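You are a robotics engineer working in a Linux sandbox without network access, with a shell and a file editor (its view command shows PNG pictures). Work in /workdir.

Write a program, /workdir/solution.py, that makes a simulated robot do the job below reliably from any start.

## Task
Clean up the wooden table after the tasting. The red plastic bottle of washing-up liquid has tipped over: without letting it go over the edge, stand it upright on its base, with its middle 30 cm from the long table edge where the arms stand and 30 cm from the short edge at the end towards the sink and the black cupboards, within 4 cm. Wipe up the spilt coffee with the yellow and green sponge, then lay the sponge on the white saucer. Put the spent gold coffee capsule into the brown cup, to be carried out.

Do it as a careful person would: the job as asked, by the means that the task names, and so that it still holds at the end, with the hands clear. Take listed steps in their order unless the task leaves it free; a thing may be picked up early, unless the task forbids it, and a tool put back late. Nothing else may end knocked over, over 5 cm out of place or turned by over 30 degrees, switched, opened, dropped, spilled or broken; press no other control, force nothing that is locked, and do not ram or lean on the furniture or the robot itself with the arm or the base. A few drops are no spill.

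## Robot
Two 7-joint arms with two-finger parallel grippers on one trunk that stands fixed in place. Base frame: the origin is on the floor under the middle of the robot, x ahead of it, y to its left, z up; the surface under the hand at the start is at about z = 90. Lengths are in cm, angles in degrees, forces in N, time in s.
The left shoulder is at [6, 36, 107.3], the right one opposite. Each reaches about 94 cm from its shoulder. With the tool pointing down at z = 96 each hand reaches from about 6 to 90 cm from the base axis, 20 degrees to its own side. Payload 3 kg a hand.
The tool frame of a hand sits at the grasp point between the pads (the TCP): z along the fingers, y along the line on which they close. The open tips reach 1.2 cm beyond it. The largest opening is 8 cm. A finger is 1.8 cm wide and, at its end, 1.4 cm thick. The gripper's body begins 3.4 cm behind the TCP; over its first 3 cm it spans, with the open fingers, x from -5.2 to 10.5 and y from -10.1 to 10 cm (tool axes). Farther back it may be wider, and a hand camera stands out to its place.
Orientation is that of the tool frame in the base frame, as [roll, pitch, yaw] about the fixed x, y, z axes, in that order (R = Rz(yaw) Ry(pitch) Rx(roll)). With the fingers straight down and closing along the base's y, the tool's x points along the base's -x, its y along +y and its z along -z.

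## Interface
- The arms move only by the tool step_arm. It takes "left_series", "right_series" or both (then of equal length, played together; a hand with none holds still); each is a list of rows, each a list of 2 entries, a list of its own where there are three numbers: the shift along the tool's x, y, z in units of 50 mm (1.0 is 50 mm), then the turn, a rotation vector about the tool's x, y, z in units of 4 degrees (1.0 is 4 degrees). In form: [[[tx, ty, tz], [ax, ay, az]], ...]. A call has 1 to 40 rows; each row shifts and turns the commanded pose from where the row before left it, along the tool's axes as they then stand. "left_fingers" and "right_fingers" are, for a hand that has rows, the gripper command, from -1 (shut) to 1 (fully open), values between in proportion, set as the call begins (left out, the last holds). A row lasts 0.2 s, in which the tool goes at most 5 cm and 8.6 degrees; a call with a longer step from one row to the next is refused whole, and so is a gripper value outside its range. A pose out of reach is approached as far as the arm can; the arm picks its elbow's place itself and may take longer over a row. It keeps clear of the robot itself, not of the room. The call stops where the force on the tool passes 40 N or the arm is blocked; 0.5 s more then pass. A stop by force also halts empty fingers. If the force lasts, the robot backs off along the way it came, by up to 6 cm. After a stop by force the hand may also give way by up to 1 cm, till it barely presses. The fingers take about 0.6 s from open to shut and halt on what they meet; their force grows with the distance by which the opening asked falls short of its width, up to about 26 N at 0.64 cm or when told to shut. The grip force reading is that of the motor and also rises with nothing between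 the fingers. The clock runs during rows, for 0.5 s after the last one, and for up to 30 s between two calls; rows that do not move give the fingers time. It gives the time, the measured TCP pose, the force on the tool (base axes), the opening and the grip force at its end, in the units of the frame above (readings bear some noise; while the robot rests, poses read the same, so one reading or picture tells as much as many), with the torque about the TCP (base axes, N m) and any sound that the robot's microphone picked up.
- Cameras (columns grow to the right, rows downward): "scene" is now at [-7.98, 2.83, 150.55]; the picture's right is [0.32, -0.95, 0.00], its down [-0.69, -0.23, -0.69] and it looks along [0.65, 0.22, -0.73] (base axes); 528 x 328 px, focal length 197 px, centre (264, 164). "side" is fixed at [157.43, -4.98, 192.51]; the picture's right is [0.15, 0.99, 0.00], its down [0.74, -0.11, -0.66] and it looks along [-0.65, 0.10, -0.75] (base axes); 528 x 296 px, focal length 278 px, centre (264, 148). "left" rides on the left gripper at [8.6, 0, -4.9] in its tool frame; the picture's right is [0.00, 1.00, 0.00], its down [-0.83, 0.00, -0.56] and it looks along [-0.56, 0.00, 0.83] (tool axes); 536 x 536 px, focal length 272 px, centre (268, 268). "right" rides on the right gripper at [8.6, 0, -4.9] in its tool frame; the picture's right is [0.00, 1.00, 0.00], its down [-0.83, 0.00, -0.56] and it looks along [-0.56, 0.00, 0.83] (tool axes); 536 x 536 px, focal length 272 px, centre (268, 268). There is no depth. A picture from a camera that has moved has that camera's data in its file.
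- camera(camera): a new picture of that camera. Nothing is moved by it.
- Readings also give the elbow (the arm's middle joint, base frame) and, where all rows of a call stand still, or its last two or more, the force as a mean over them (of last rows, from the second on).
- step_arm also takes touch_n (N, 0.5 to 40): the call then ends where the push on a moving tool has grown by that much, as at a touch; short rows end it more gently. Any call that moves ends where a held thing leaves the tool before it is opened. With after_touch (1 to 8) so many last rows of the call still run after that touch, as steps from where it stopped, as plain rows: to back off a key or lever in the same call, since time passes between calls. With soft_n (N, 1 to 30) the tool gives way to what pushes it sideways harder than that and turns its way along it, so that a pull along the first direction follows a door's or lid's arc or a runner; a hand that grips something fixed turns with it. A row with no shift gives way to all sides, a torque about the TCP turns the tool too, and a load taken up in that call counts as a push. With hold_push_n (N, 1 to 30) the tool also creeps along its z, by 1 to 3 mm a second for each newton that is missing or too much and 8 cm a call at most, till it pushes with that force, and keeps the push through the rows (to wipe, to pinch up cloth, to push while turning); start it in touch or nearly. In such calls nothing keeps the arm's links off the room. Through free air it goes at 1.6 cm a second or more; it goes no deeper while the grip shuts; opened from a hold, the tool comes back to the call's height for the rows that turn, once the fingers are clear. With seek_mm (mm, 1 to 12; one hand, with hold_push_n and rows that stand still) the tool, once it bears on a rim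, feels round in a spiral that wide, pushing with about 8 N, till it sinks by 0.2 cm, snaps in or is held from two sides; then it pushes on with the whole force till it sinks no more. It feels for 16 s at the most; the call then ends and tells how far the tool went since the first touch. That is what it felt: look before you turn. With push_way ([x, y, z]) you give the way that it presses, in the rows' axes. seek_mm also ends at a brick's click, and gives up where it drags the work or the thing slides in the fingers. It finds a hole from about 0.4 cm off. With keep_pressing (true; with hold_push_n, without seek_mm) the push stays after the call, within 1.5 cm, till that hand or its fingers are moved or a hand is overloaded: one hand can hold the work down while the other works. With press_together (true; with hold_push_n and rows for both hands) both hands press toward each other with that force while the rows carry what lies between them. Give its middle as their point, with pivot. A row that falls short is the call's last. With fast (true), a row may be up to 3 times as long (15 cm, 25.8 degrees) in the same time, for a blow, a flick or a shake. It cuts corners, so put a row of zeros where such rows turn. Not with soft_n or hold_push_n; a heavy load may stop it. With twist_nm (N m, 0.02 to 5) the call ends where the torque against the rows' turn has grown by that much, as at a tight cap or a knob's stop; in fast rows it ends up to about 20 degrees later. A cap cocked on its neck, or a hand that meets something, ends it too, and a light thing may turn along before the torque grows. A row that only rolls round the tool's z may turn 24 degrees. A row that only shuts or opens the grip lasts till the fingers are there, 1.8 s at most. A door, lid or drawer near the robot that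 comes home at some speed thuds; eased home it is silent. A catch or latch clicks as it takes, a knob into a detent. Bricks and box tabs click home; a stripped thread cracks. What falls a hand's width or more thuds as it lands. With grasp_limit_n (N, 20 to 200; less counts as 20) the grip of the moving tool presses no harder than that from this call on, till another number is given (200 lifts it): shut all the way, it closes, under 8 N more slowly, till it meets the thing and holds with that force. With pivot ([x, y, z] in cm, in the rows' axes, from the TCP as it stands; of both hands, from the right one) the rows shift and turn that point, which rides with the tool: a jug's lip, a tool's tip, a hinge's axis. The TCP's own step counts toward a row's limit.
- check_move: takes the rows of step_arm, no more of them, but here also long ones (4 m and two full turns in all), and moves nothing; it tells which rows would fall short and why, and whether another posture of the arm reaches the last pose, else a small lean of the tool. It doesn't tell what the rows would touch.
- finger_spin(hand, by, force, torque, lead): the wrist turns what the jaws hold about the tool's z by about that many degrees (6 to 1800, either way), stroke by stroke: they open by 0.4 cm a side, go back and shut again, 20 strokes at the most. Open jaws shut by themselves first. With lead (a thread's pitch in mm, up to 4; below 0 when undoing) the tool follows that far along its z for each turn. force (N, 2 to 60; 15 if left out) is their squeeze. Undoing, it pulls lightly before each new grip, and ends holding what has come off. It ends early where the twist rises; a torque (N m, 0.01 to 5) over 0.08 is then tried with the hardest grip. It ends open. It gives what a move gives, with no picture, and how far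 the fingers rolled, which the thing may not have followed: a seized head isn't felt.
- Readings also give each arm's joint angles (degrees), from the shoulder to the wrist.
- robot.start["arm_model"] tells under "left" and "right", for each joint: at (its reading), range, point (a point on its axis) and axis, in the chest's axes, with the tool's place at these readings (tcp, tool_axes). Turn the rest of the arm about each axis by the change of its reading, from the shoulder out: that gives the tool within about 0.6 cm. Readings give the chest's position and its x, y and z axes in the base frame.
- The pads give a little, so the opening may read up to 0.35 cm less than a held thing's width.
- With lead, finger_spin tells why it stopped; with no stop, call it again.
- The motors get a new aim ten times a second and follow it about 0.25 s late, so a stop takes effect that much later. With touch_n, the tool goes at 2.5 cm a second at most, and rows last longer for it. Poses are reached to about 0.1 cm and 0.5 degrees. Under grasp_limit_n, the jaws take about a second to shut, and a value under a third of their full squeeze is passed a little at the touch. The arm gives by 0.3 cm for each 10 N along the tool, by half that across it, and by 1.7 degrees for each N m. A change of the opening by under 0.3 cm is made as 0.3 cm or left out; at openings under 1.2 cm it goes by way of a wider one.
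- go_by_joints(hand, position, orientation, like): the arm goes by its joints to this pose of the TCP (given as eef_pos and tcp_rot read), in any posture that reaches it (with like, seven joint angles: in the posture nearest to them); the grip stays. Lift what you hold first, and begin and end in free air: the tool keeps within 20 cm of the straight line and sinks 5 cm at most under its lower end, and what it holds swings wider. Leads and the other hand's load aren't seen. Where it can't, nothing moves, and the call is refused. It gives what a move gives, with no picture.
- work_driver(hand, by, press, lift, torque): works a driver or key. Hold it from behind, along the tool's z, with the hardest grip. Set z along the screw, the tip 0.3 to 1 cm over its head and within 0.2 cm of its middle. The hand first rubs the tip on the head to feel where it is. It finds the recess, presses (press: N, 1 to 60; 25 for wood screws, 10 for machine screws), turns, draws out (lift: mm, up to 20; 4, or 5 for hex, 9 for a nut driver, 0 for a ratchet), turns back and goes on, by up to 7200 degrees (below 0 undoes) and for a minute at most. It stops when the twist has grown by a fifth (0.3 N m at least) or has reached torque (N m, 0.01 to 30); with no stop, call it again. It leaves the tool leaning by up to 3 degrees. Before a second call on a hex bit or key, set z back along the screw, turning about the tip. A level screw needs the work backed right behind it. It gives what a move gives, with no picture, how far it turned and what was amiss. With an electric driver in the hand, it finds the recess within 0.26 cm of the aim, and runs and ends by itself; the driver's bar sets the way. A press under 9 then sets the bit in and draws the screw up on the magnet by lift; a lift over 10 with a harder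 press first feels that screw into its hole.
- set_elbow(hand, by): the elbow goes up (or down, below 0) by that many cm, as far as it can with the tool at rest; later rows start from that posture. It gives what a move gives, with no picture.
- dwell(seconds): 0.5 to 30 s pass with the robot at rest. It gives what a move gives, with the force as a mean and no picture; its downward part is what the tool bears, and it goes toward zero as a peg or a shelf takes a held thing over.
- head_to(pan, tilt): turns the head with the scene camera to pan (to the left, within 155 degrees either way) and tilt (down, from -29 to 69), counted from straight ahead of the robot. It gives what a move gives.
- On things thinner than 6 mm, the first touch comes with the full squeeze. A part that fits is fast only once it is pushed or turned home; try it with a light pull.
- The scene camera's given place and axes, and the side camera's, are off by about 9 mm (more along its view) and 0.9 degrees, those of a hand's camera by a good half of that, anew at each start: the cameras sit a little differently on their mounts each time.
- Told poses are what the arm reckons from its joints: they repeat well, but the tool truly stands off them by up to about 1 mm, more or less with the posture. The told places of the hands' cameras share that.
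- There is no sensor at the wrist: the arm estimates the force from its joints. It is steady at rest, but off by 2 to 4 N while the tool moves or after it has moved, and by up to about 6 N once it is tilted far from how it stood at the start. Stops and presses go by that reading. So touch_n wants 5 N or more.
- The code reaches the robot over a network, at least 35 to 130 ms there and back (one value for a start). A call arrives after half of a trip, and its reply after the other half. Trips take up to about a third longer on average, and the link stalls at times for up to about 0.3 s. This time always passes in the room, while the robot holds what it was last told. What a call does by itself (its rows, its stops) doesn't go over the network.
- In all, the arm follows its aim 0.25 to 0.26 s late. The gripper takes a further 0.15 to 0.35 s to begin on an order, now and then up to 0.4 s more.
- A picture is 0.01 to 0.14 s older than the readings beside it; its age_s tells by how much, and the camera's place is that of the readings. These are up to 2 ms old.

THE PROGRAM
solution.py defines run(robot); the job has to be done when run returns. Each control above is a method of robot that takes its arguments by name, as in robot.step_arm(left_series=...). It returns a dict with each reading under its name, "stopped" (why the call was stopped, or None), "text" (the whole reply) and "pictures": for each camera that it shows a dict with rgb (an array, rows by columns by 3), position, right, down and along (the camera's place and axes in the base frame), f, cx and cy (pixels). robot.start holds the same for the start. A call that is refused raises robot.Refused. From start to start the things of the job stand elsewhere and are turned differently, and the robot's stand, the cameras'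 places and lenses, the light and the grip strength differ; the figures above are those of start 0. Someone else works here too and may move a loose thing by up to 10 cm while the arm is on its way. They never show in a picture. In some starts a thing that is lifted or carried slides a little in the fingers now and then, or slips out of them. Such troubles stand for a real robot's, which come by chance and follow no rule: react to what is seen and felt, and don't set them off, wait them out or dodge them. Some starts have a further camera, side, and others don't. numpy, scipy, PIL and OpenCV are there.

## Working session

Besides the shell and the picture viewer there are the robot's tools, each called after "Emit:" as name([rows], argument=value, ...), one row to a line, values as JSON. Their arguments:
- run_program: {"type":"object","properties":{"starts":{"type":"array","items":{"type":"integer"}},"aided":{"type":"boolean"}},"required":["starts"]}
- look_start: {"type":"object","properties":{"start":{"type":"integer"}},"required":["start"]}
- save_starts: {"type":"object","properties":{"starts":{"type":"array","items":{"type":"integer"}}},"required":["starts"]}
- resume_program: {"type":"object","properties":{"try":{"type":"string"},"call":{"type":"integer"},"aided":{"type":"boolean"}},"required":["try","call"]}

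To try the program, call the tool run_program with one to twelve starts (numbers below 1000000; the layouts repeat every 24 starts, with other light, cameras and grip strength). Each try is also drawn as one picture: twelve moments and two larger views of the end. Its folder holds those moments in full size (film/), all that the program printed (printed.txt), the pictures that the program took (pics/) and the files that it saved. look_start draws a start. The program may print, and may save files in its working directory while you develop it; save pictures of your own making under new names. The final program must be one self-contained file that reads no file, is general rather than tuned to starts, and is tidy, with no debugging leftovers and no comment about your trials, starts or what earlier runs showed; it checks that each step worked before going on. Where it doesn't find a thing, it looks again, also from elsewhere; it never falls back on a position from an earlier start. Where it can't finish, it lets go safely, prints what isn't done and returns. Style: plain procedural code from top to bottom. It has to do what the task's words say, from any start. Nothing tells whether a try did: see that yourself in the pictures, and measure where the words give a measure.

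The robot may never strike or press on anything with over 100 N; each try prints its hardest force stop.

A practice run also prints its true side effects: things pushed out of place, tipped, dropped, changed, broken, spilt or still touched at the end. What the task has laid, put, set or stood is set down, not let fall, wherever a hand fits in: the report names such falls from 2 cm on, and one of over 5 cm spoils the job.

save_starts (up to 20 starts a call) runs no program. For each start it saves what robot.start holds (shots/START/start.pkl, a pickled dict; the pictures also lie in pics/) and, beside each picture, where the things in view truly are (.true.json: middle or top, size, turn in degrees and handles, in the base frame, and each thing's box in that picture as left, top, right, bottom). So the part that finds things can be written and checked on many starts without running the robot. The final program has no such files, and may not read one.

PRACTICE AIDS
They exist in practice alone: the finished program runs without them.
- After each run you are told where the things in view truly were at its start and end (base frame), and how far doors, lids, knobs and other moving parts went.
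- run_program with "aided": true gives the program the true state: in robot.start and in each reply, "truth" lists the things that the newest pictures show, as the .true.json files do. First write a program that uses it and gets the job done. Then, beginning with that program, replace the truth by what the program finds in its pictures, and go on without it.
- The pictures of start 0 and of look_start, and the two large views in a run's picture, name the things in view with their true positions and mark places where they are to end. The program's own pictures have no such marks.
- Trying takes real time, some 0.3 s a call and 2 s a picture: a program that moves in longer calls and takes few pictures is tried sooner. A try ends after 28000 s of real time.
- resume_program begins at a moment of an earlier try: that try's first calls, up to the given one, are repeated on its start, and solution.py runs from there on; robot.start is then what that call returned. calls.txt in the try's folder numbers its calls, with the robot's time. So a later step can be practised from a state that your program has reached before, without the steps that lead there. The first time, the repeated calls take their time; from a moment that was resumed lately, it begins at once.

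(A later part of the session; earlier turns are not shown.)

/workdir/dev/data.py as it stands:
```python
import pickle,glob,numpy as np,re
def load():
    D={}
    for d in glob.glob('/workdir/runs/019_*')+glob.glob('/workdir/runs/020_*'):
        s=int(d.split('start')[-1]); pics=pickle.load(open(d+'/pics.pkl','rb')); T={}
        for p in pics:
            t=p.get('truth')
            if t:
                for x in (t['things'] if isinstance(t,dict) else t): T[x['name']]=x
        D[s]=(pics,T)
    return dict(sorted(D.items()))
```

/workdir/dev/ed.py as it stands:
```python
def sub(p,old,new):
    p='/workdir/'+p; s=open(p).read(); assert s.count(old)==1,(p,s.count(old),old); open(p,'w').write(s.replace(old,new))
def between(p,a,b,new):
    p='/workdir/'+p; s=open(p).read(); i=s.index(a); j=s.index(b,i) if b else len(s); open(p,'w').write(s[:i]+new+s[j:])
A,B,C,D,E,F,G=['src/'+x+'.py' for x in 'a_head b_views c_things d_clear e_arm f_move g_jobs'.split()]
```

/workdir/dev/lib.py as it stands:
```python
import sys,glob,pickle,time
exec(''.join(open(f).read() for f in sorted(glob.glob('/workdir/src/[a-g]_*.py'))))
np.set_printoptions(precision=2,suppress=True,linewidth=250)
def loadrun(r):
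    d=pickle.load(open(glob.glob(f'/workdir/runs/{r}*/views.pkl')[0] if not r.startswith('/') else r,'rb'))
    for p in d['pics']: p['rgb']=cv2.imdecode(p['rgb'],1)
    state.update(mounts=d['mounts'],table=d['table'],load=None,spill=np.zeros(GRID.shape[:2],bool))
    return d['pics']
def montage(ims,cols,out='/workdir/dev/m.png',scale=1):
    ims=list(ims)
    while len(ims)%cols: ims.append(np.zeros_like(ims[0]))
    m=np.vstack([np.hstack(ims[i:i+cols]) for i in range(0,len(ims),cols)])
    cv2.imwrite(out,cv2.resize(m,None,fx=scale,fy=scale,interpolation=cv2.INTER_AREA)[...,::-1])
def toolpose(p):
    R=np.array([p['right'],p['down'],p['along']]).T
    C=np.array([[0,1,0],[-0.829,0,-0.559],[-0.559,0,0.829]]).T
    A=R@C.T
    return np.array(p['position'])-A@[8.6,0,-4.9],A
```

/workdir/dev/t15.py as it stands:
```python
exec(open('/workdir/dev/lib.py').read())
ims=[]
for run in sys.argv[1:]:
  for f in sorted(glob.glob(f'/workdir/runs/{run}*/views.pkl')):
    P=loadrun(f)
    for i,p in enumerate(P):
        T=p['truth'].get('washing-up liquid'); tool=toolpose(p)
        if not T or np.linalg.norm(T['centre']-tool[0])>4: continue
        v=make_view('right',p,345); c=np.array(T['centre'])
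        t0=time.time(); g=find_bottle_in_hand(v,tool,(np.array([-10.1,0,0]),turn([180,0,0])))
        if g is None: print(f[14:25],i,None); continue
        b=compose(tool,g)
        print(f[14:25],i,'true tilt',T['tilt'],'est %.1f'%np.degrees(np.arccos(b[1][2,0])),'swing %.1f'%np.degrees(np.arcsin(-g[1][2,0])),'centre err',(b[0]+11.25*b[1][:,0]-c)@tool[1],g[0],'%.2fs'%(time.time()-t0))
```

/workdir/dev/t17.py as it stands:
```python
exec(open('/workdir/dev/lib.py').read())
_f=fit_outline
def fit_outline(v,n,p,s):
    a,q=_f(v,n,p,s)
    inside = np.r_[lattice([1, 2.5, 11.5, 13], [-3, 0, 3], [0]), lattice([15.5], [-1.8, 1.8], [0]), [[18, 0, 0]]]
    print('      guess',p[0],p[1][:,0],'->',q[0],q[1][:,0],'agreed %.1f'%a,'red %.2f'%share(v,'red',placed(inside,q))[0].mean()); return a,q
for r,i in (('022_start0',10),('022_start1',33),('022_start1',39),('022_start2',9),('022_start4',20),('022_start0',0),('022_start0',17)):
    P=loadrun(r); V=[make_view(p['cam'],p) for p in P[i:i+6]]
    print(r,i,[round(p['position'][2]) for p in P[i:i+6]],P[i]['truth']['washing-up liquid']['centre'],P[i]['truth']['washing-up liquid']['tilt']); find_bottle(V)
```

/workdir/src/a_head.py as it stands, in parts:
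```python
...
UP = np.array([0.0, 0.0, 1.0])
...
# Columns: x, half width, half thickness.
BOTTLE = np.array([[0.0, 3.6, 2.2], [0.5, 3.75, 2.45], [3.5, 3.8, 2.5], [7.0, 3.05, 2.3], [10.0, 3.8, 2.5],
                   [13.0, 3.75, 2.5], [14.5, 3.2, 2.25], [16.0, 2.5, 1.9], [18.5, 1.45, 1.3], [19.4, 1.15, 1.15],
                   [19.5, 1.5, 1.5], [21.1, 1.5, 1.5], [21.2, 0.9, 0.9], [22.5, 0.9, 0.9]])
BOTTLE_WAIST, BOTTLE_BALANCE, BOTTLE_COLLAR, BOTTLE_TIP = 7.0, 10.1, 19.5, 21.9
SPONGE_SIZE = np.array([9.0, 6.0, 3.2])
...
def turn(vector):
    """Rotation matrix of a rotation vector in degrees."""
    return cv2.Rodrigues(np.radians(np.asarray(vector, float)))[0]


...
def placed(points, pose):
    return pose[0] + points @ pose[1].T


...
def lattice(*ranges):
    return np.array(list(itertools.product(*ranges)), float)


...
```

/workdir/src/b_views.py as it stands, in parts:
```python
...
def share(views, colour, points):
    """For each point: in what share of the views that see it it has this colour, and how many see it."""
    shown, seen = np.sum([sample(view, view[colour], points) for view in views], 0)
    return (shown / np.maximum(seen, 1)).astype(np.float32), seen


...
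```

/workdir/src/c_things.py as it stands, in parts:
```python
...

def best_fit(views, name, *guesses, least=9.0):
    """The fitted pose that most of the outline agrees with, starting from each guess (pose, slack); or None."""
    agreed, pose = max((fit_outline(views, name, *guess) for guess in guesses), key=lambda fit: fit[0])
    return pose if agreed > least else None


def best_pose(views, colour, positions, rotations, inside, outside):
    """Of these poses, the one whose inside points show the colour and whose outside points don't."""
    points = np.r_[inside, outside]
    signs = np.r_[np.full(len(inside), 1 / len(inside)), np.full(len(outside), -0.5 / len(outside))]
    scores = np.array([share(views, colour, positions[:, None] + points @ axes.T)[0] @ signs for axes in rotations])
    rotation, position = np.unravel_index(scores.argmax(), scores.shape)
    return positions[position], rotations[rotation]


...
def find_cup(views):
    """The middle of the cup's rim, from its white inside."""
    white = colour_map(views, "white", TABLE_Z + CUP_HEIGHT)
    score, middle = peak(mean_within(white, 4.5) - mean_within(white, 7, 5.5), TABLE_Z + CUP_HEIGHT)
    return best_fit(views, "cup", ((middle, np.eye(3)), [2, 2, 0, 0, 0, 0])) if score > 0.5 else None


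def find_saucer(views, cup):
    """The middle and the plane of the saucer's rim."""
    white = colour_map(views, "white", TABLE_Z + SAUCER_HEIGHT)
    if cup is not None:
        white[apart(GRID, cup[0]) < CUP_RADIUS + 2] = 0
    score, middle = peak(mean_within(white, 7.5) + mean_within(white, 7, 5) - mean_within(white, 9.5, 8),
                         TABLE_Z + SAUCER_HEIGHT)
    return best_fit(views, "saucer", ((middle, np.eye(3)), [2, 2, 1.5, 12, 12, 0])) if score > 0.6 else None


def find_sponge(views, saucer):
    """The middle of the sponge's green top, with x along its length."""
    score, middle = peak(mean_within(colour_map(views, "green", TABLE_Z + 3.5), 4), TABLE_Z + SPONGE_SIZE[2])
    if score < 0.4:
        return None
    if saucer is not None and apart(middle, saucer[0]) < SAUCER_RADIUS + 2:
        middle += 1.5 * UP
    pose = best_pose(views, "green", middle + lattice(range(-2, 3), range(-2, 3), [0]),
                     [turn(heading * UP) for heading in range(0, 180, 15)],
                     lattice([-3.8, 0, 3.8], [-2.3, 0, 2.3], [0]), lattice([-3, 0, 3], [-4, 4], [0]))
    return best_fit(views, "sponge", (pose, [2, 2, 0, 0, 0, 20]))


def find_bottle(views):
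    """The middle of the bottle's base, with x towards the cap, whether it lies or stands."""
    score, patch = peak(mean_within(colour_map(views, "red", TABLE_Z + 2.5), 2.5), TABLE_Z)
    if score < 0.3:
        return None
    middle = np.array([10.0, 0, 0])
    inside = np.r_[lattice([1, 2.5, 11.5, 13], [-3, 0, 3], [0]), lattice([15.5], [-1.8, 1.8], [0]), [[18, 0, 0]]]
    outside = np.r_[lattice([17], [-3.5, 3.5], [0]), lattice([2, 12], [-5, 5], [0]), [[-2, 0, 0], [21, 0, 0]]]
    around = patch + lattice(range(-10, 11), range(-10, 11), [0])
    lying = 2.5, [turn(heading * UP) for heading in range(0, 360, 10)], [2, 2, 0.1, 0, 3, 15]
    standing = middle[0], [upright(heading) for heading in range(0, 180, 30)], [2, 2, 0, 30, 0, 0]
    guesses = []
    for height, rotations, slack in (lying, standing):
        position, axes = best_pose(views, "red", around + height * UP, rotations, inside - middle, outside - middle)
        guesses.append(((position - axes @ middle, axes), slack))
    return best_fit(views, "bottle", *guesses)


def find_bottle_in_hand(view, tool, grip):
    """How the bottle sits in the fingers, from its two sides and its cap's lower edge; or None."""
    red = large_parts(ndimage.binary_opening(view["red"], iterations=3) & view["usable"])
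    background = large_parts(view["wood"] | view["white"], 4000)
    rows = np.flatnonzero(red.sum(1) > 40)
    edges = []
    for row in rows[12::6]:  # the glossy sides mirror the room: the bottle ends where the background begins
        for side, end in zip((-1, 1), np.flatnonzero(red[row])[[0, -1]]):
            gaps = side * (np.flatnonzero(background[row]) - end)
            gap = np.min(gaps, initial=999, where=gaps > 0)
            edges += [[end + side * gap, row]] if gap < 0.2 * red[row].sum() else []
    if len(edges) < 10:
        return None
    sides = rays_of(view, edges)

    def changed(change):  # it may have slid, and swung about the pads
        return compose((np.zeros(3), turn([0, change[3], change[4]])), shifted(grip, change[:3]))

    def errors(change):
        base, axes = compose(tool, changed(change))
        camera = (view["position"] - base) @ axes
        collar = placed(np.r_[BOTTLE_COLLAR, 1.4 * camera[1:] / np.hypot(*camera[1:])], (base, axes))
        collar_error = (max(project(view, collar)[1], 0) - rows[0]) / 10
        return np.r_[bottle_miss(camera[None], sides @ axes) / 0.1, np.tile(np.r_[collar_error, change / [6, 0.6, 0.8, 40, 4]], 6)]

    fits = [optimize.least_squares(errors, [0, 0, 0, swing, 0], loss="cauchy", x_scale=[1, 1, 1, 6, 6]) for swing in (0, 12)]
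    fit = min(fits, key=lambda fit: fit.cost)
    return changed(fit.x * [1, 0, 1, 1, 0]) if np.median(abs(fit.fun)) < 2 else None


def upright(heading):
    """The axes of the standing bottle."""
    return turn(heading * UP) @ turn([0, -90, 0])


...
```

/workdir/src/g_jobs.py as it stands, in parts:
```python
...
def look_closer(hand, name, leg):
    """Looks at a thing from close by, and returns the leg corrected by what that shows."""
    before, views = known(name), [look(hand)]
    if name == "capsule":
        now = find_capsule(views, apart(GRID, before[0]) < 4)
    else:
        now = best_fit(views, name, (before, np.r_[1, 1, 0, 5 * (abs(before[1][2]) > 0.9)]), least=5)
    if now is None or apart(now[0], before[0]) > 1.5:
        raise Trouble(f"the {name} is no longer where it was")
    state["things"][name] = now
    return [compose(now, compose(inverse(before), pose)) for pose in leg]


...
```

```bash
cd /workdir && python3 - <<'EOF'
exec(open('/workdir/dev/ed.py').read())
between(A,'BOTTLE = np.array','BOTTLE_WAIST,','''BOTTLE = np.array([[0.0, 3.9, 2.2], [0.5, 3.95, 2.45], [3.5, 4.0, 2.5], [7.0, 3.65, 2.3], [10.0, 3.95, 2.5],
                   [13.0, 3.95, 2.5], [14.5, 3.3, 2.3], [16.0, 2.63, 2.0], [18.5, 1.5, 1.35], [19.4, 1.18, 1.18],
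                   [19.5, 1.5, 1.5], [21.1, 1.5, 1.5], [21.2, 0.9, 0.9], [22.5, 0.9, 0.9]])
''')
between(C,'    middle = np.array([10.0, 0, 0])\n    inside','def find_bottle_in_hand','''    middle = np.array([10.0, 0, 0])
    inside = np.r_[lattice([1, 2.5, 11.5, 13], [-3, 0, 3], [0]), lattice([15.5], [-1.8, 1.8], [0]), [[18, 0, 0]]]
    outside = np.r_[lattice([17], [-3.5, 3.5], [0]), lattice([2, 12], [-5, 5], [0]), [[-2, 0, 0], [21, 0, 0]]]
    around = patch + lattice(range(-10, 11), range(-10, 11), [0])
    lying = 2.5, [turn(heading * UP) for heading in range(0, 360, 10)], [2, 2, 0.1, 0, 3, 15]
    standing = middle[0], [upright(heading) for heading in range(0, 180, 30)], [2, 2, 0, 30, 0, 0]
    fits = []
    for height, rotations, slack in (lying, standing):
        position, axes = best_pose(views, "red", around + height * UP, rotations, inside - middle, outside - middle)
        agreed, pose = fit_outline(views, "bottle", (position - axes @ middle, axes), slack)
        fits.append((agreed * share(views, "red", placed(inside, pose))[0].mean() ** 2, pose))
    score, pose = max(fits, key=lambda fit: fit[0])
    return pose if score > 3 else None


''')
between(C,'def best_fit','def best_pose','''def fitted(views, name, pose, slack, least=9.0):
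    """The fitted pose, or None where less than this length of outline agrees with it."""
    agreed, pose = fit_outline(views, name, pose, slack)
    return pose if agreed > least else None


''')
sub(C,'best_fit(views, "cup", ((middle, np.eye(3)), [2, 2, 0, 0, 0, 0]))','fitted(views, "cup", (middle, np.eye(3)), [2, 2, 0, 0, 0, 0])')
sub(C,'best_fit(views, "saucer", ((middle, np.eye(3)), [2, 2, 1.5, 12, 12, 0]))','fitted(views, "saucer", (middle, np.eye(3)), [2, 2, 1.5, 12, 12, 0])')
sub(C,'best_fit(views, "sponge", (pose, [2, 2, 0, 0, 0, 20]))','fitted(views, "sponge", pose, [2, 2, 0, 0, 0, 20])')
sub(G,'''        now = best_fit(views, name, (before, np.r_[1, 1, 0, 5 * (abs(before[1][2]) > 0.9)]), least=5)''','''        least = {"bottle": 12, "sponge": 16, "saucer": 11, "cup": 5}[name]
        now = fitted(views, name, before, np.r_[1, 1, 0, 5 * (abs(before[1][2]) > 0.9)], least)''')
EOF
python3 dev/t15.py 021 022 | cut -c1-100; python3 dev/t14.py | cut -c1-5,54-100; python3 dev/t17.py
```

```text
021_start0/ 7 true tilt 90 est 89.7 swing 0.7 centre err [0.08 0.02 0.02] [-10.5    0.     0.07] 0.0
021_start0/ 8 true tilt 29 est 29.0 swing 6.5 centre err [-0.01  0.04  0.04] [-10.43   0.     1.26] 
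021_start0/ 23 true tilt 90 est 89.2 swing 2.1 centre err [-0.02  0.09  0.26] [-10.22   0.     0.4 ]
021_start0/ 24 true tilt 35 est 33.8 swing 2.3 centre err [0.05 0.09 0.18] [-10.21   0.     0.47] 0.
021_start0/ 32 true tilt 90 est 89.2 swing 1.4 centre err [0.03 0.02 0.12] [-10.25   0.     0.31] 0.
021_start0/ 33 true tilt 36 est 34.9 swing 1.7 centre err [0.04 0.09 0.08] [-10.24   0.     0.42] 0.
021_start0/ 41 true tilt 90 est 89.3 swing 1.1 centre err [-0.07  0.05  0.15] [-10.3    0.     0.26]
021_start0/ 42 true tilt 37 est 36.3 swing 1.6 centre err [0.03 0.08 0.07] [-10.28   0.     0.41] 0.
021_start0/ 50 true tilt 90 est 89.3 swing 0.5 centre err [0.03 0.01 0.15] [-10.17   0.     0.2 ] 0.
021_start0/ 51 true tilt 36 est 35.1 swing 0.9 centre err [0.01 0.02 0.08] [-10.16   0.     0.33] 0.
022_start0/ 7 true tilt 90 est 90.2 swing -0.1 centre err [ 0.03  0.05 -0.07] [-10.09   0.    -0.01]
022_start0/ 8 true tilt 1 est 1.2 swing 0.2 centre err [ 0.03  0.06 -0.17] [-10.1    0.     0.02] 0.
022_start0/ 9 true tilt 4 est 4.3 swing 0.0 centre err [-0.05  0.03 -0.21] [-10.1    0.    -0.02] 0.
022_start0/ 24 true tilt 74 est 75.1 swing 15.3 centre err [-0.04  0.1  -0.  ] [-8.86  0.    2.57] 0
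022_start0/ 25 true tilt 5 est 5.3 swing 15.3 centre err [ 0.    0.09 -0.09] [-8.86  0.    2.55] 0.0
022_start0/ 26 true tilt 8 est 7.6 swing 14.3 centre err [-0.04  0.06 -0.23] [-8.93  0.    2.24] 0.0
022_start0/ 27 true tilt 14 est 14.2 swing 14.7 centre err [-0.1   0.12 -0.18] [-8.89  0.    2.37] 0
022_start0/ 35 true tilt 90 est 88.4 swing 3.6 centre err [ 0.13 -0.06  0.23] [-9.92  0.    0.55] 0.
022_start0/ 36 true tilt 7 est 7.1 swing -4.3 centre err [ 0.09  0.06 -0.31] [-13.36   0.    -1.  ] 
022_start0/ 44 true tilt 90 est 88.7 swing 2.3 centre err [0.06 0.   0.24] [-10.11   0.     0.43] 0.
022_start1/ 7 true tilt 90 est 89.3 swing 0.6 centre err [-0.35 -0.06 -0.23] [-10.46   0.     0.07] 
022_start1/ 8 true tilt 0 est 1.2 swing 1.0 centre err [-0.4  -0.02 -0.2 ] [-10.52   0.     0.11] 0.
022_start1/ 9 true tilt 12 est 12.2 swing 0.7 centre err [-0.41  0.02 -0.1 ] [-10.45   0.     0.1 ] 
022_start1/ 30 true tilt 90 est 88.7 swing 0.8 centre err [-0.42 -0.03 -0.14] [-10.36   0.     0.14]
022_start1/ 31 true tilt 1 est 2.3 swing 1.4 centre err [-0.58  0.   -0.19] [-10.55   0.     0.14] 0
022_start1/ 32 true tilt 11 est 11.9 swing 1.0 centre err [-0.48  0.02 -0.12] [-10.44   0.     0.12]
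022_start2/ 7 true tilt 90 est 90.0 swing 0.6 centre err [-0.06  0.13 -0.04] [-10.16   0.     0.12] 
022_start2/ 8 true tilt 4 est 5.0 swing 1.3 centre err [-0.1   0.05 -0.1 ] [-10.14   0.     0.35] 0.
022_start4/ 7 true tilt 90 est 91.2 swing -0.8 centre err [ 0.06 -0.05 -0.05] [-9.95  0.   -0.07] 0.
022_start4/ 8 true tilt 4 est 4.5 swing 0.9 centre err [-0.04  0.05  0.09] [-10.    0.    0.3] 0.07s
022_start4/ 9 true tilt 6 est 6.4 swing 0.1 centre err [-0.11  0.01 -0.03] [-10.03   0.     0.06] 0.
022_start4/ 10 true tilt 17 est 26.9 swing 12.4 centre err [0.79 0.07 0.98] [-11.3    0.     2.44] 0
022_start4/ 18 true tilt 92 est 92.6 swing -2.0 centre err [ 0.12 -0.09  0.04] [-9.92  0.   -0.33] 0
022_start4/ 19 true tilt 2 est 4.3 swing -10.2 centre err [ 0.17  0.03 -1.19] [-13.43   0.    -2.39]
16 l  -0.05 -0.02 -0.13  0.03]
17 l  -0.08  0.27  0.13  0.12]
18 r   0.12  0.03 -0.05  0.11]
19 l  -0.15 -0.05 -0.02  0.01]
20 r   0.15  0.02 -0.04  0.07]
21 l  -0.22 -0.09 -0.2  -0.2 ]
22 r  -0.12 -0.09 -0.12 -0.09]
23 l   0.06 -0.05 -0.2   0.03]
24 l  -0.04  0.04 -0.2   0.1 ]
25 l  -0.06  0.01 -0.14  0.05]
26 l  -0.1  -0.03  0.01 -0.1 ]
27 l  -0.14 -0.24 -0.11 -0.13]
28 l   0.05 -0.02  0.09 -0.04]
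29 r  -0.03 -0.04 -0.15 -0.06]
30 r   0.14  0.08 -0.02  0.15]
31 l  -0.03  0.06 -0.14 -0.06]
32 l  -0.1  -0.01 -0.2   0.01]
33 l  -0.01 -0.1  -0.06 -0.11]
34 l   0.19 -0.02  0.12 -0.15]
35 r  -0.19 -0.13 -0.14 -0.07]
36 l   0.01  0.03 -0.16  0.03]
37 r  -0.01 -0.28  0.    0.1 ]
38 r  -0.11 -0.14 -0.15  0.02]
39 r   0.03  0.01 -0.08  0.07]
[ 0.03 -0.03 -0.08 -0.01]
[0.151  0.09]
022_start0 10 [141, 143, 143, 141, 143, 143] [49.6, -6.2, 101.2] 0
      guess [50.24  4.85 92.5 ] [-0.17 -0.98  0.  ] -> [51.65  4.52 92.5 ] [-0.21 -0.98  0.  ] agreed 3.5 red 0.36
      guess [50.5 -7.  90. ] [-0.  0.  1.] -> [49.71 -6.19 90.  ] [-0.  0.  1.] agreed 15.5 red 0.68
022_start1 33 [141, 143, 143, 141, 143, 143] [50.9, -16.0, 101.2] 0
      guess [ 42.07 -26.16  92.5 ] [0.64 0.77 0.  ] -> [ 42.72 -26.56  92.49] [ 0.61  0.79 -0.04] agreed 5.1 red 0.36
      guess [ 50.5 -15.5  90. ] [0. 0. 1.] -> [ 50.91 -15.97  90.  ] [0. 0. 1.] agreed 23.0 red 0.73
022_start1 39 [106, 108, 103, 141, 143, 143] [50.9, -16.0, 101.2] 0
      guess [47.08 -0.6  92.5 ] [ 0.34 -0.94  0.  ] -> [47.11  0.17 92.49] [ 0.33 -0.94 -0.03] agreed 2.7 red 0.20
      guess [ 51.5 -14.   90. ] [0. 0. 1.] -> [ 50.95 -15.78  90.  ] [0. 0. 1.] agreed 7.4 red 0.20
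022_start2 9 [141, 143, 143, 141, 143, 143] [55.2, -22.0, 101.2] 0
      guess [ 43.  -24.   92.5] [1. 0. 0.] -> [ 41.87 -24.2   92.47] [ 0.99  0.05 -0.11] agreed 12.4 red 0.24
      guess [ 55. -22.  90.] [0. 0. 1.] -> [ 55.12 -22.04  90.  ] [0. 0. 1.] agreed 31.0 red 0.71
022_start4 20 [141, 143, 143, 141, 143, 143] [50.4, -16.2, 101.2] 0
      guess [56.   -6.34 92.5 ] [-0.5  -0.87  0.  ] -> [56.88 -5.72 92.5 ] [-0.54 -0.84  0.03] agreed 4.1 red 0.31
      guess [ 50. -17.  90.] [0. 0. 1.] -> [ 50.47 -16.21  90.  ] [0. 0. 1.] agreed 28.7 red 0.70
022_start0 0 [141, 143, 143, 141, 143, 143] [49.9, 13.1, 92.5] 90
      guess [39.  13.  92.5] [1. 0. 0.] -> [38.74 13.15 92.57] [ 1.   -0.01  0.01] agreed 43.6 red 0.80
      guess [51. 10. 90.] [-0.  0.  1.] -> [50.43 10.99 90.  ] [-0.  0.  1.] agreed 8.5 red 0.42
022_start0 17 [141, 143, 143, 141, 143, 143] [50.7, 5.9, 92.5] 90
      guess [49.26 -5.35 92.5 ] [0.17 0.98 0.  ] -> [49.79 -5.21 92.57] [ 0.09  1.   -0.01] agreed 78.0 red 0.75
      guess [52.   9.5 90. ] [0. 0. 1.] -> [51.41  9.63 90.  ] [0. 0. 1.] agreed 14.8 red 0.49
```

```bash
cd /workdir; ls; wc -l src/*.py; cat dev/build.sh; cat src/a_head.py src/b_views.py
```

```text
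__pycache__
dev
pics
runs
shots
solution.py
src
start0
  117 src/a_head.py
  159 src/b_views.py
  237 src/c_things.py
  105 src/d_clear.py
  142 src/e_arm.py
  143 src/f_move.py
  470 src/g_jobs.py
 1373 total
#!/bin/bash
# usage: build.sh [debug]
cd /workdir; cat src/[a-g]_*.py > solution.py
if [ -n "$1" ]; then cat dev/debug.py >> solution.py; fi
python3 -m py_compile solution.py && wc -l solution.py
"""Clean up the tasting table: stand the bottle up, wipe the coffee, lay the sponge on
the saucer and put the capsule into the cup.

Lengths are in cm, angles in degrees, forces in N. A pose is (position, rotation matrix).
"""
import itertools
import re

import cv2
import numpy as np
from scipy import ndimage, optimize
from scipy.spatial.transform import Rotation

HANDS = ("left", "right")
UP = np.array([0.0, 0.0, 1.0])

TABLE_Z = 90.0
TABLE_SIZE = np.array([100.0, 120.0])
BOTTLE_GOAL = np.array([30.0, 30.0])  # from the table's near right corner

# The bottle in its own axes: x from the base to the cap, y across its wide side.
# Columns: x, half width, half thickness.
BOTTLE = np.array([[0.0, 3.9, 2.2], [0.5, 3.95, 2.45], [3.5, 4.0, 2.5], [7.0, 3.65, 2.3], [10.0, 3.95, 2.5],
                   [13.0, 3.95, 2.5], [14.5, 3.3, 2.3], [16.0, 2.63, 2.0], [18.5, 1.5, 1.35], [19.4, 1.18, 1.18],
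                   [19.5, 1.5, 1.5], [21.1, 1.5, 1.5], [21.2, 0.9, 0.9], [22.5, 0.9, 0.9]])
BOTTLE_WAIST, BOTTLE_BALANCE, BOTTLE_COLLAR, BOTTLE_TIP = 7.0, 10.1, 19.5, 21.9
SPONGE_SIZE = np.array([9.0, 6.0, 3.2])
SAUCER_RADIUS, SAUCER_HEIGHT = 7.45, 2.0
CUP_RADIUS, CUP_HEIGHT = 4.9, 5.9
CUP_SECTION = np.array([[2.4, 0.7], [3.4, 2.0], [4.0, 4.5], [4.2, 6.1], [5.2, 6.1], [5.3, 0.0]])  # radius, height
CAPSULE_RADIUS, CAPSULE_HEIGHT = 1.85, 2.6
# How high another thing can be, by the area that it covers: up to the tamper, up to the bag and the jug, the scale.
CLUTTER_HEIGHTS = ((40, 9.0), (200, 19.5), (np.inf, 2.5))

OPEN = 8.0  # the fingers' largest opening
HIGH = 128.0  # a hand at this height is clear of everything on the table

# The table top is mapped on this grid.
CELL = 0.5
GRID = np.stack(np.meshgrid(np.arange(5, 140, CELL), np.arange(-105, 110, CELL), indexing="ij"), -1)

state = {}


class Trouble(Exception):
    """A step did not go as planned."""


# ---------------------------------------------------------------- geometry

def turn(vector):
    """Rotation matrix of a rotation vector in degrees."""
    return cv2.Rodrigues(np.radians(np.asarray(vector, float)))[0]


def turn_between(first, second):
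    """Rotation vector, in the first frame's axes, that takes it to the second."""
    return Rotation.from_matrix(first.T @ second).as_rotvec(degrees=True)


def compose(pose, inner):
    """A pose given within another pose, in that pose's parent frame."""
    return pose[0] + pose[1] @ inner[0], pose[1] @ inner[1]


def inverse(pose):
    return -pose[0] @ pose[1], pose[1].T


def placed(points, pose):
    return pose[0] + points @ pose[1].T


def shifted(pose, shift):
    return pose[0] + shift, pose[1]


def pointing(heading, pitch):
    """Tool axes with the fingers along a heading, pitched below level, and the camera on their upper side."""
    return turn(heading * UP) @ turn([0, pitch + 90, 0]) @ turn(180 * UP)


def level(heading):
    return np.array([np.cos(np.radians(heading)), np.sin(np.radians(heading)), 0.0])


def heading_of(vector):
    return np.degrees(np.arctan2(vector[1], vector[0]))


def at_height(points, z):
    """The points' x and y, with the given z."""
    points = np.asarray(points, float)
    return np.concatenate([points[..., :2], np.full(points.shape[:-1] + (1,), float(z))], -1)


def apart(first, second):
    """Horizontal distance."""
    return np.linalg.norm(np.asarray(first)[..., :2] - np.asarray(second)[..., :2], axis=-1)


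def lattice(*ranges):
    return np.array(list(itertools.product(*ranges)), float)


def cells_of(points):
    """The grid's two indices for each point."""
    cells = np.rint((points[..., :2] - GRID[0, 0]) / CELL).astype(int)
    return tuple(np.clip(cells[..., axis], 0, GRID.shape[axis] - 1) for axis in (0, 1))


def disc(radius):
    """A round kernel for the grid."""
    steps = np.arange(-int(radius / CELL), int(radius / CELL) + 1) * CELL
    return (np.hypot(*np.meshgrid(steps, steps)) <= radius + 1e-6).astype(np.uint8)


# ---------------------------------------------------------------- pictures

def colour_masks(rgb):
    """Sorts the pixels by their colour relative to the wood, which cancels light and colour cast."""
    smooth = cv2.GaussianBlur(rgb.astype(np.float32), (0, 0), 0.7) + 4
    r, g, b = smooth.transpose(2, 0, 1)
    warm = (g > 0.6 * r) & (g < 0.95 * r) & (b < 0.6 * r) & (r > 60)
    wood = np.median(smooth[warm], 0) if warm.mean() > 0.03 else np.array([185.0, 140.0, 65.0])
    light = r / wood[0]
    green, blue = g / wood[1] / light, b / wood[2] / light
    return {
        "wood": (green > 0.9) & (green < np.where(r > 250, 1.3, 1.13)) & (blue > 0.68) & (blue < 1.6) & (light > 0.42),
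        "dark": light < 0.42,
        "red": green < 0.55,
        "green": (green > 1.6) & (blue > 1.8) & (blue < 1.7 * green),
        "white": (green > 1.1) & (green < 1.42) & (blue > 1.85) & (light > 0.55),
        "coffee": (green > 0.55) & (green < 0.82) & (blue < 0.58),
        "gold": (green > 0.68) & (blue < 0.62) & (light > 0.25),
    }


def large_parts(mask, least=None):
    """The connected parts of a mask with at least so many cells; without a number, the largest."""
    labels = ndimage.label(mask)[0]
    sizes = np.bincount(labels[mask], minlength=labels.max() + 1)
    return mask & (sizes >= (least or sizes.max()))[labels]


def make_view(camera, picture, free_rows=None):
    """A picture with its colour masks and its camera's pose. A held thing leaves only the upper rows free."""
    rgb = np.asarray(picture["rgb"])
    rows, columns = np.indices(rgb.shape[:2])
    usable = np.ones(rgb.shape[:2], bool)
    if free_rows:
        usable = rows < free_rows
    elif camera in HANDS:  # leave out the hand's own open fingers and body
        aside = abs(columns - picture["cx"])
        usable = (rows < np.maximum(325, 155 + aside)) | ((rows < 475) & (aside < 65))
    axes = np.array([picture["right"], picture["down"], picture["along"]], float).T
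    view = dict(colour_masks(rgb), camera=camera, rgb=rgb, usable=usable, focal=picture["f"],
                centre=np.array([picture["cx"], picture["cy"]]) - 0.5,
                told=(np.array(picture["position"], float), axes))
    apply_mount(view)
    return view


def apply_mount(view):
    """Corrects the told camera pose by how the camera was found to sit on its mount."""
    position, axes = view["told"]
    mount = state["mounts"].get(view["camera"], np.zeros(6))
    view["position"], view["axes"] = position + axes @ mount[:3], axes @ turn(mount[3:])


def project(view, points):
    local = (points - view["position"]) @ view["axes"]
    return view["centre"] + view["focal"] * local[..., :2] / np.maximum(local[..., 2:], 1e-3)


def rays_of(view, pixels):
    rays = np.c_[(np.atleast_2d(pixels) - view["centre"]) / view["focal"], np.ones(len(np.atleast_2d(pixels)))]
    rays = rays @ view["axes"].T
    return rays / np.linalg.norm(rays, axis=1, keepdims=True)


def on_plane(view, pixels, z):
    """Where the rays through these pixels meet the level plane at z."""
    rays = rays_of(view, pixels)
    return view["position"] + rays * (z - view["position"][2]) / np.minimum(rays[:, 2:], -1e-3)


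def sample(view, mask, points):
    """For each point: whether it shows in the mask, and whether the view sees it at all."""
    height, width = mask.shape
    pixels = np.rint(np.clip(project(view, points), -1, 5000)).astype(int)
    columns, rows = np.clip(pixels[..., 0], 0, width - 1), np.clip(pixels[..., 1], 0, height - 1)
    seen = (columns == pixels[..., 0]) & (rows == pixels[..., 1]) & view["usable"][rows, columns]
    return seen & mask[rows, columns], seen


def share(views, colour, points):
    """For each point: in what share of the views that see it it has this colour, and how many see it."""
    shown, seen = np.sum([sample(view, view[colour], points) for view in views], 0)
    return (shown / np.maximum(seen, 1)).astype(np.float32), seen


def wood_grain(view, plane, blur):
    """The wood's pattern as the view shows it on the plane's points, and where it can be trusted."""
    pixels = np.clip(project(view, plane), -9, 5000).astype(np.float32)
    grey = cv2.GaussianBlur(np.log(view["rgb"][..., 1].astype(np.float32) + 4), (0, 0), 0.8)
    grey = cv2.remap(grey, pixels, None, cv2.INTER_LINEAR)
    wood = (sample(view, view["wood"], plane)[0] & on_table(plane, 1.5)).astype(np.float32)
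    wood = cv2.erode(wood, np.ones((5, 5), np.uint8))
    fine, coarse = [cv2.GaussianBlur(grey * wood, (0, 0), size) / (cv2.GaussianBlur(wood, (0, 0), size) + 1e-4)
                    for size in (blur, 3 * blur)]
    steep = view["position"][2] - TABLE_Z > 0.7 * apart(plane, view["position"])
    return fine - coarse, steep & (cv2.GaussianBlur(wood, (0, 0), 2 * blur) > 0.97)


def calibrate_mounts(views):
    """Finds the hand cameras' mounts that make the wood's pattern agree between all views."""
    plane = at_height(GRID, TABLE_Z)
    prior = np.tile([0.4, 0.4, 0.4, 0.4, 0.4, 0.4], 2) ** -2.0
    for blur in (2.5, 2.5, 2.5, 1.5, 1.5, 1.5, 0.8, 0.8, 0.8):
        grains, valid = map(np.array, zip(*[wood_grain(view, plane, blur) for view in views]))
        shared = valid.sum(0) >= 2
        slopes = np.stack(np.gradient(grains, CELL, axis=(1, 2)), -1)[:, shared]
        grains, valid = grains[:, shared], valid[:, shared]
        weights = valid / valid.sum(0)
        slope = np.einsum("vn,vnk->nk", weights, slopes)
        effects = np.zeros(grains.shape + (12,))
        for view, effect in zip(views, effects):
            sight = plane[shared] - view["position"]
            push = np.c_[slope, -np.sum(slope * sight[:, :2], 1) / sight[:, 2]]
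            first = 6 * HANDS.index(view["camera"])
            effect[:, first:first + 6] = np.c_[push @ view["axes"], np.radians(np.cross(sight, push)) @ view["axes"]]
        errors = (grains - np.sum(weights * grains, 0))[valid]
        effects = (effects - np.einsum("vn,vnk->nk", weights, effects))[valid]
        spread = 1.5 * np.median(abs(errors)) + 1e-6
        weighted = effects.T / (1 + (errors / spread) ** 2) / (10 * spread) ** 2
        mounts = np.concatenate([state["mounts"][hand] for hand in HANDS])
        mounts += np.linalg.solve(weighted @ effects + np.diag(prior), weighted @ errors - prior * mounts)
        state["mounts"] = dict(zip(HANDS, mounts.reshape(2, 6)))
        for view in views:
            apply_mount(view)


# ---------------------------------------------------------------- the table

def find_table(views):
    """The table's near right corner and its axes, from its two straight edges there; or None."""
    wood, seen = share(views, "wood", at_height(GRID, TABLE_Z))
    top = ndimage.binary_fill_holes(large_parts(ndimage.binary_opening(wood > 0.3, disc(2))))
    edges = [GRID[top & np.roll((seen > 0) & ~top, 1, axis)] - CELL / 2 for axis in (0, 1)]
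    best = (0, None)
    for yaw in np.arange(-25, 25, 0.25):
        axes = turn(yaw * UP)[:2, :2]
        lines = []
        for edge, normal in zip(edges, axes.T):
            offsets = np.sort(edge @ normal)
            ends = np.searchsorted(offsets, offsets + 1.2)
            start = np.argmax(ends - np.arange(len(offsets))) if len(offsets) else 0
            lines.append(offsets[start:ends[start]] if len(offsets) else offsets)
        if min(map(len, lines)) * CELL > 15 and sum(map(len, lines)) > best[0]:
            best = (sum(map(len, lines)), (axes @ [line.mean() for line in lines], axes))
    return best[1]


def table_point(along, across):
    """The point so far from the table's near edge and from its right edge."""
    corner, axes = state["table"]
    return at_height(corner + axes @ [along, across], TABLE_Z)


def on_table(points, margin=0.0):
    corner, axes = state["table"]
    local = (points[..., :2] - corner) @ axes
    return np.all((local > margin) & (local < TABLE_SIZE - margin), -1)
```

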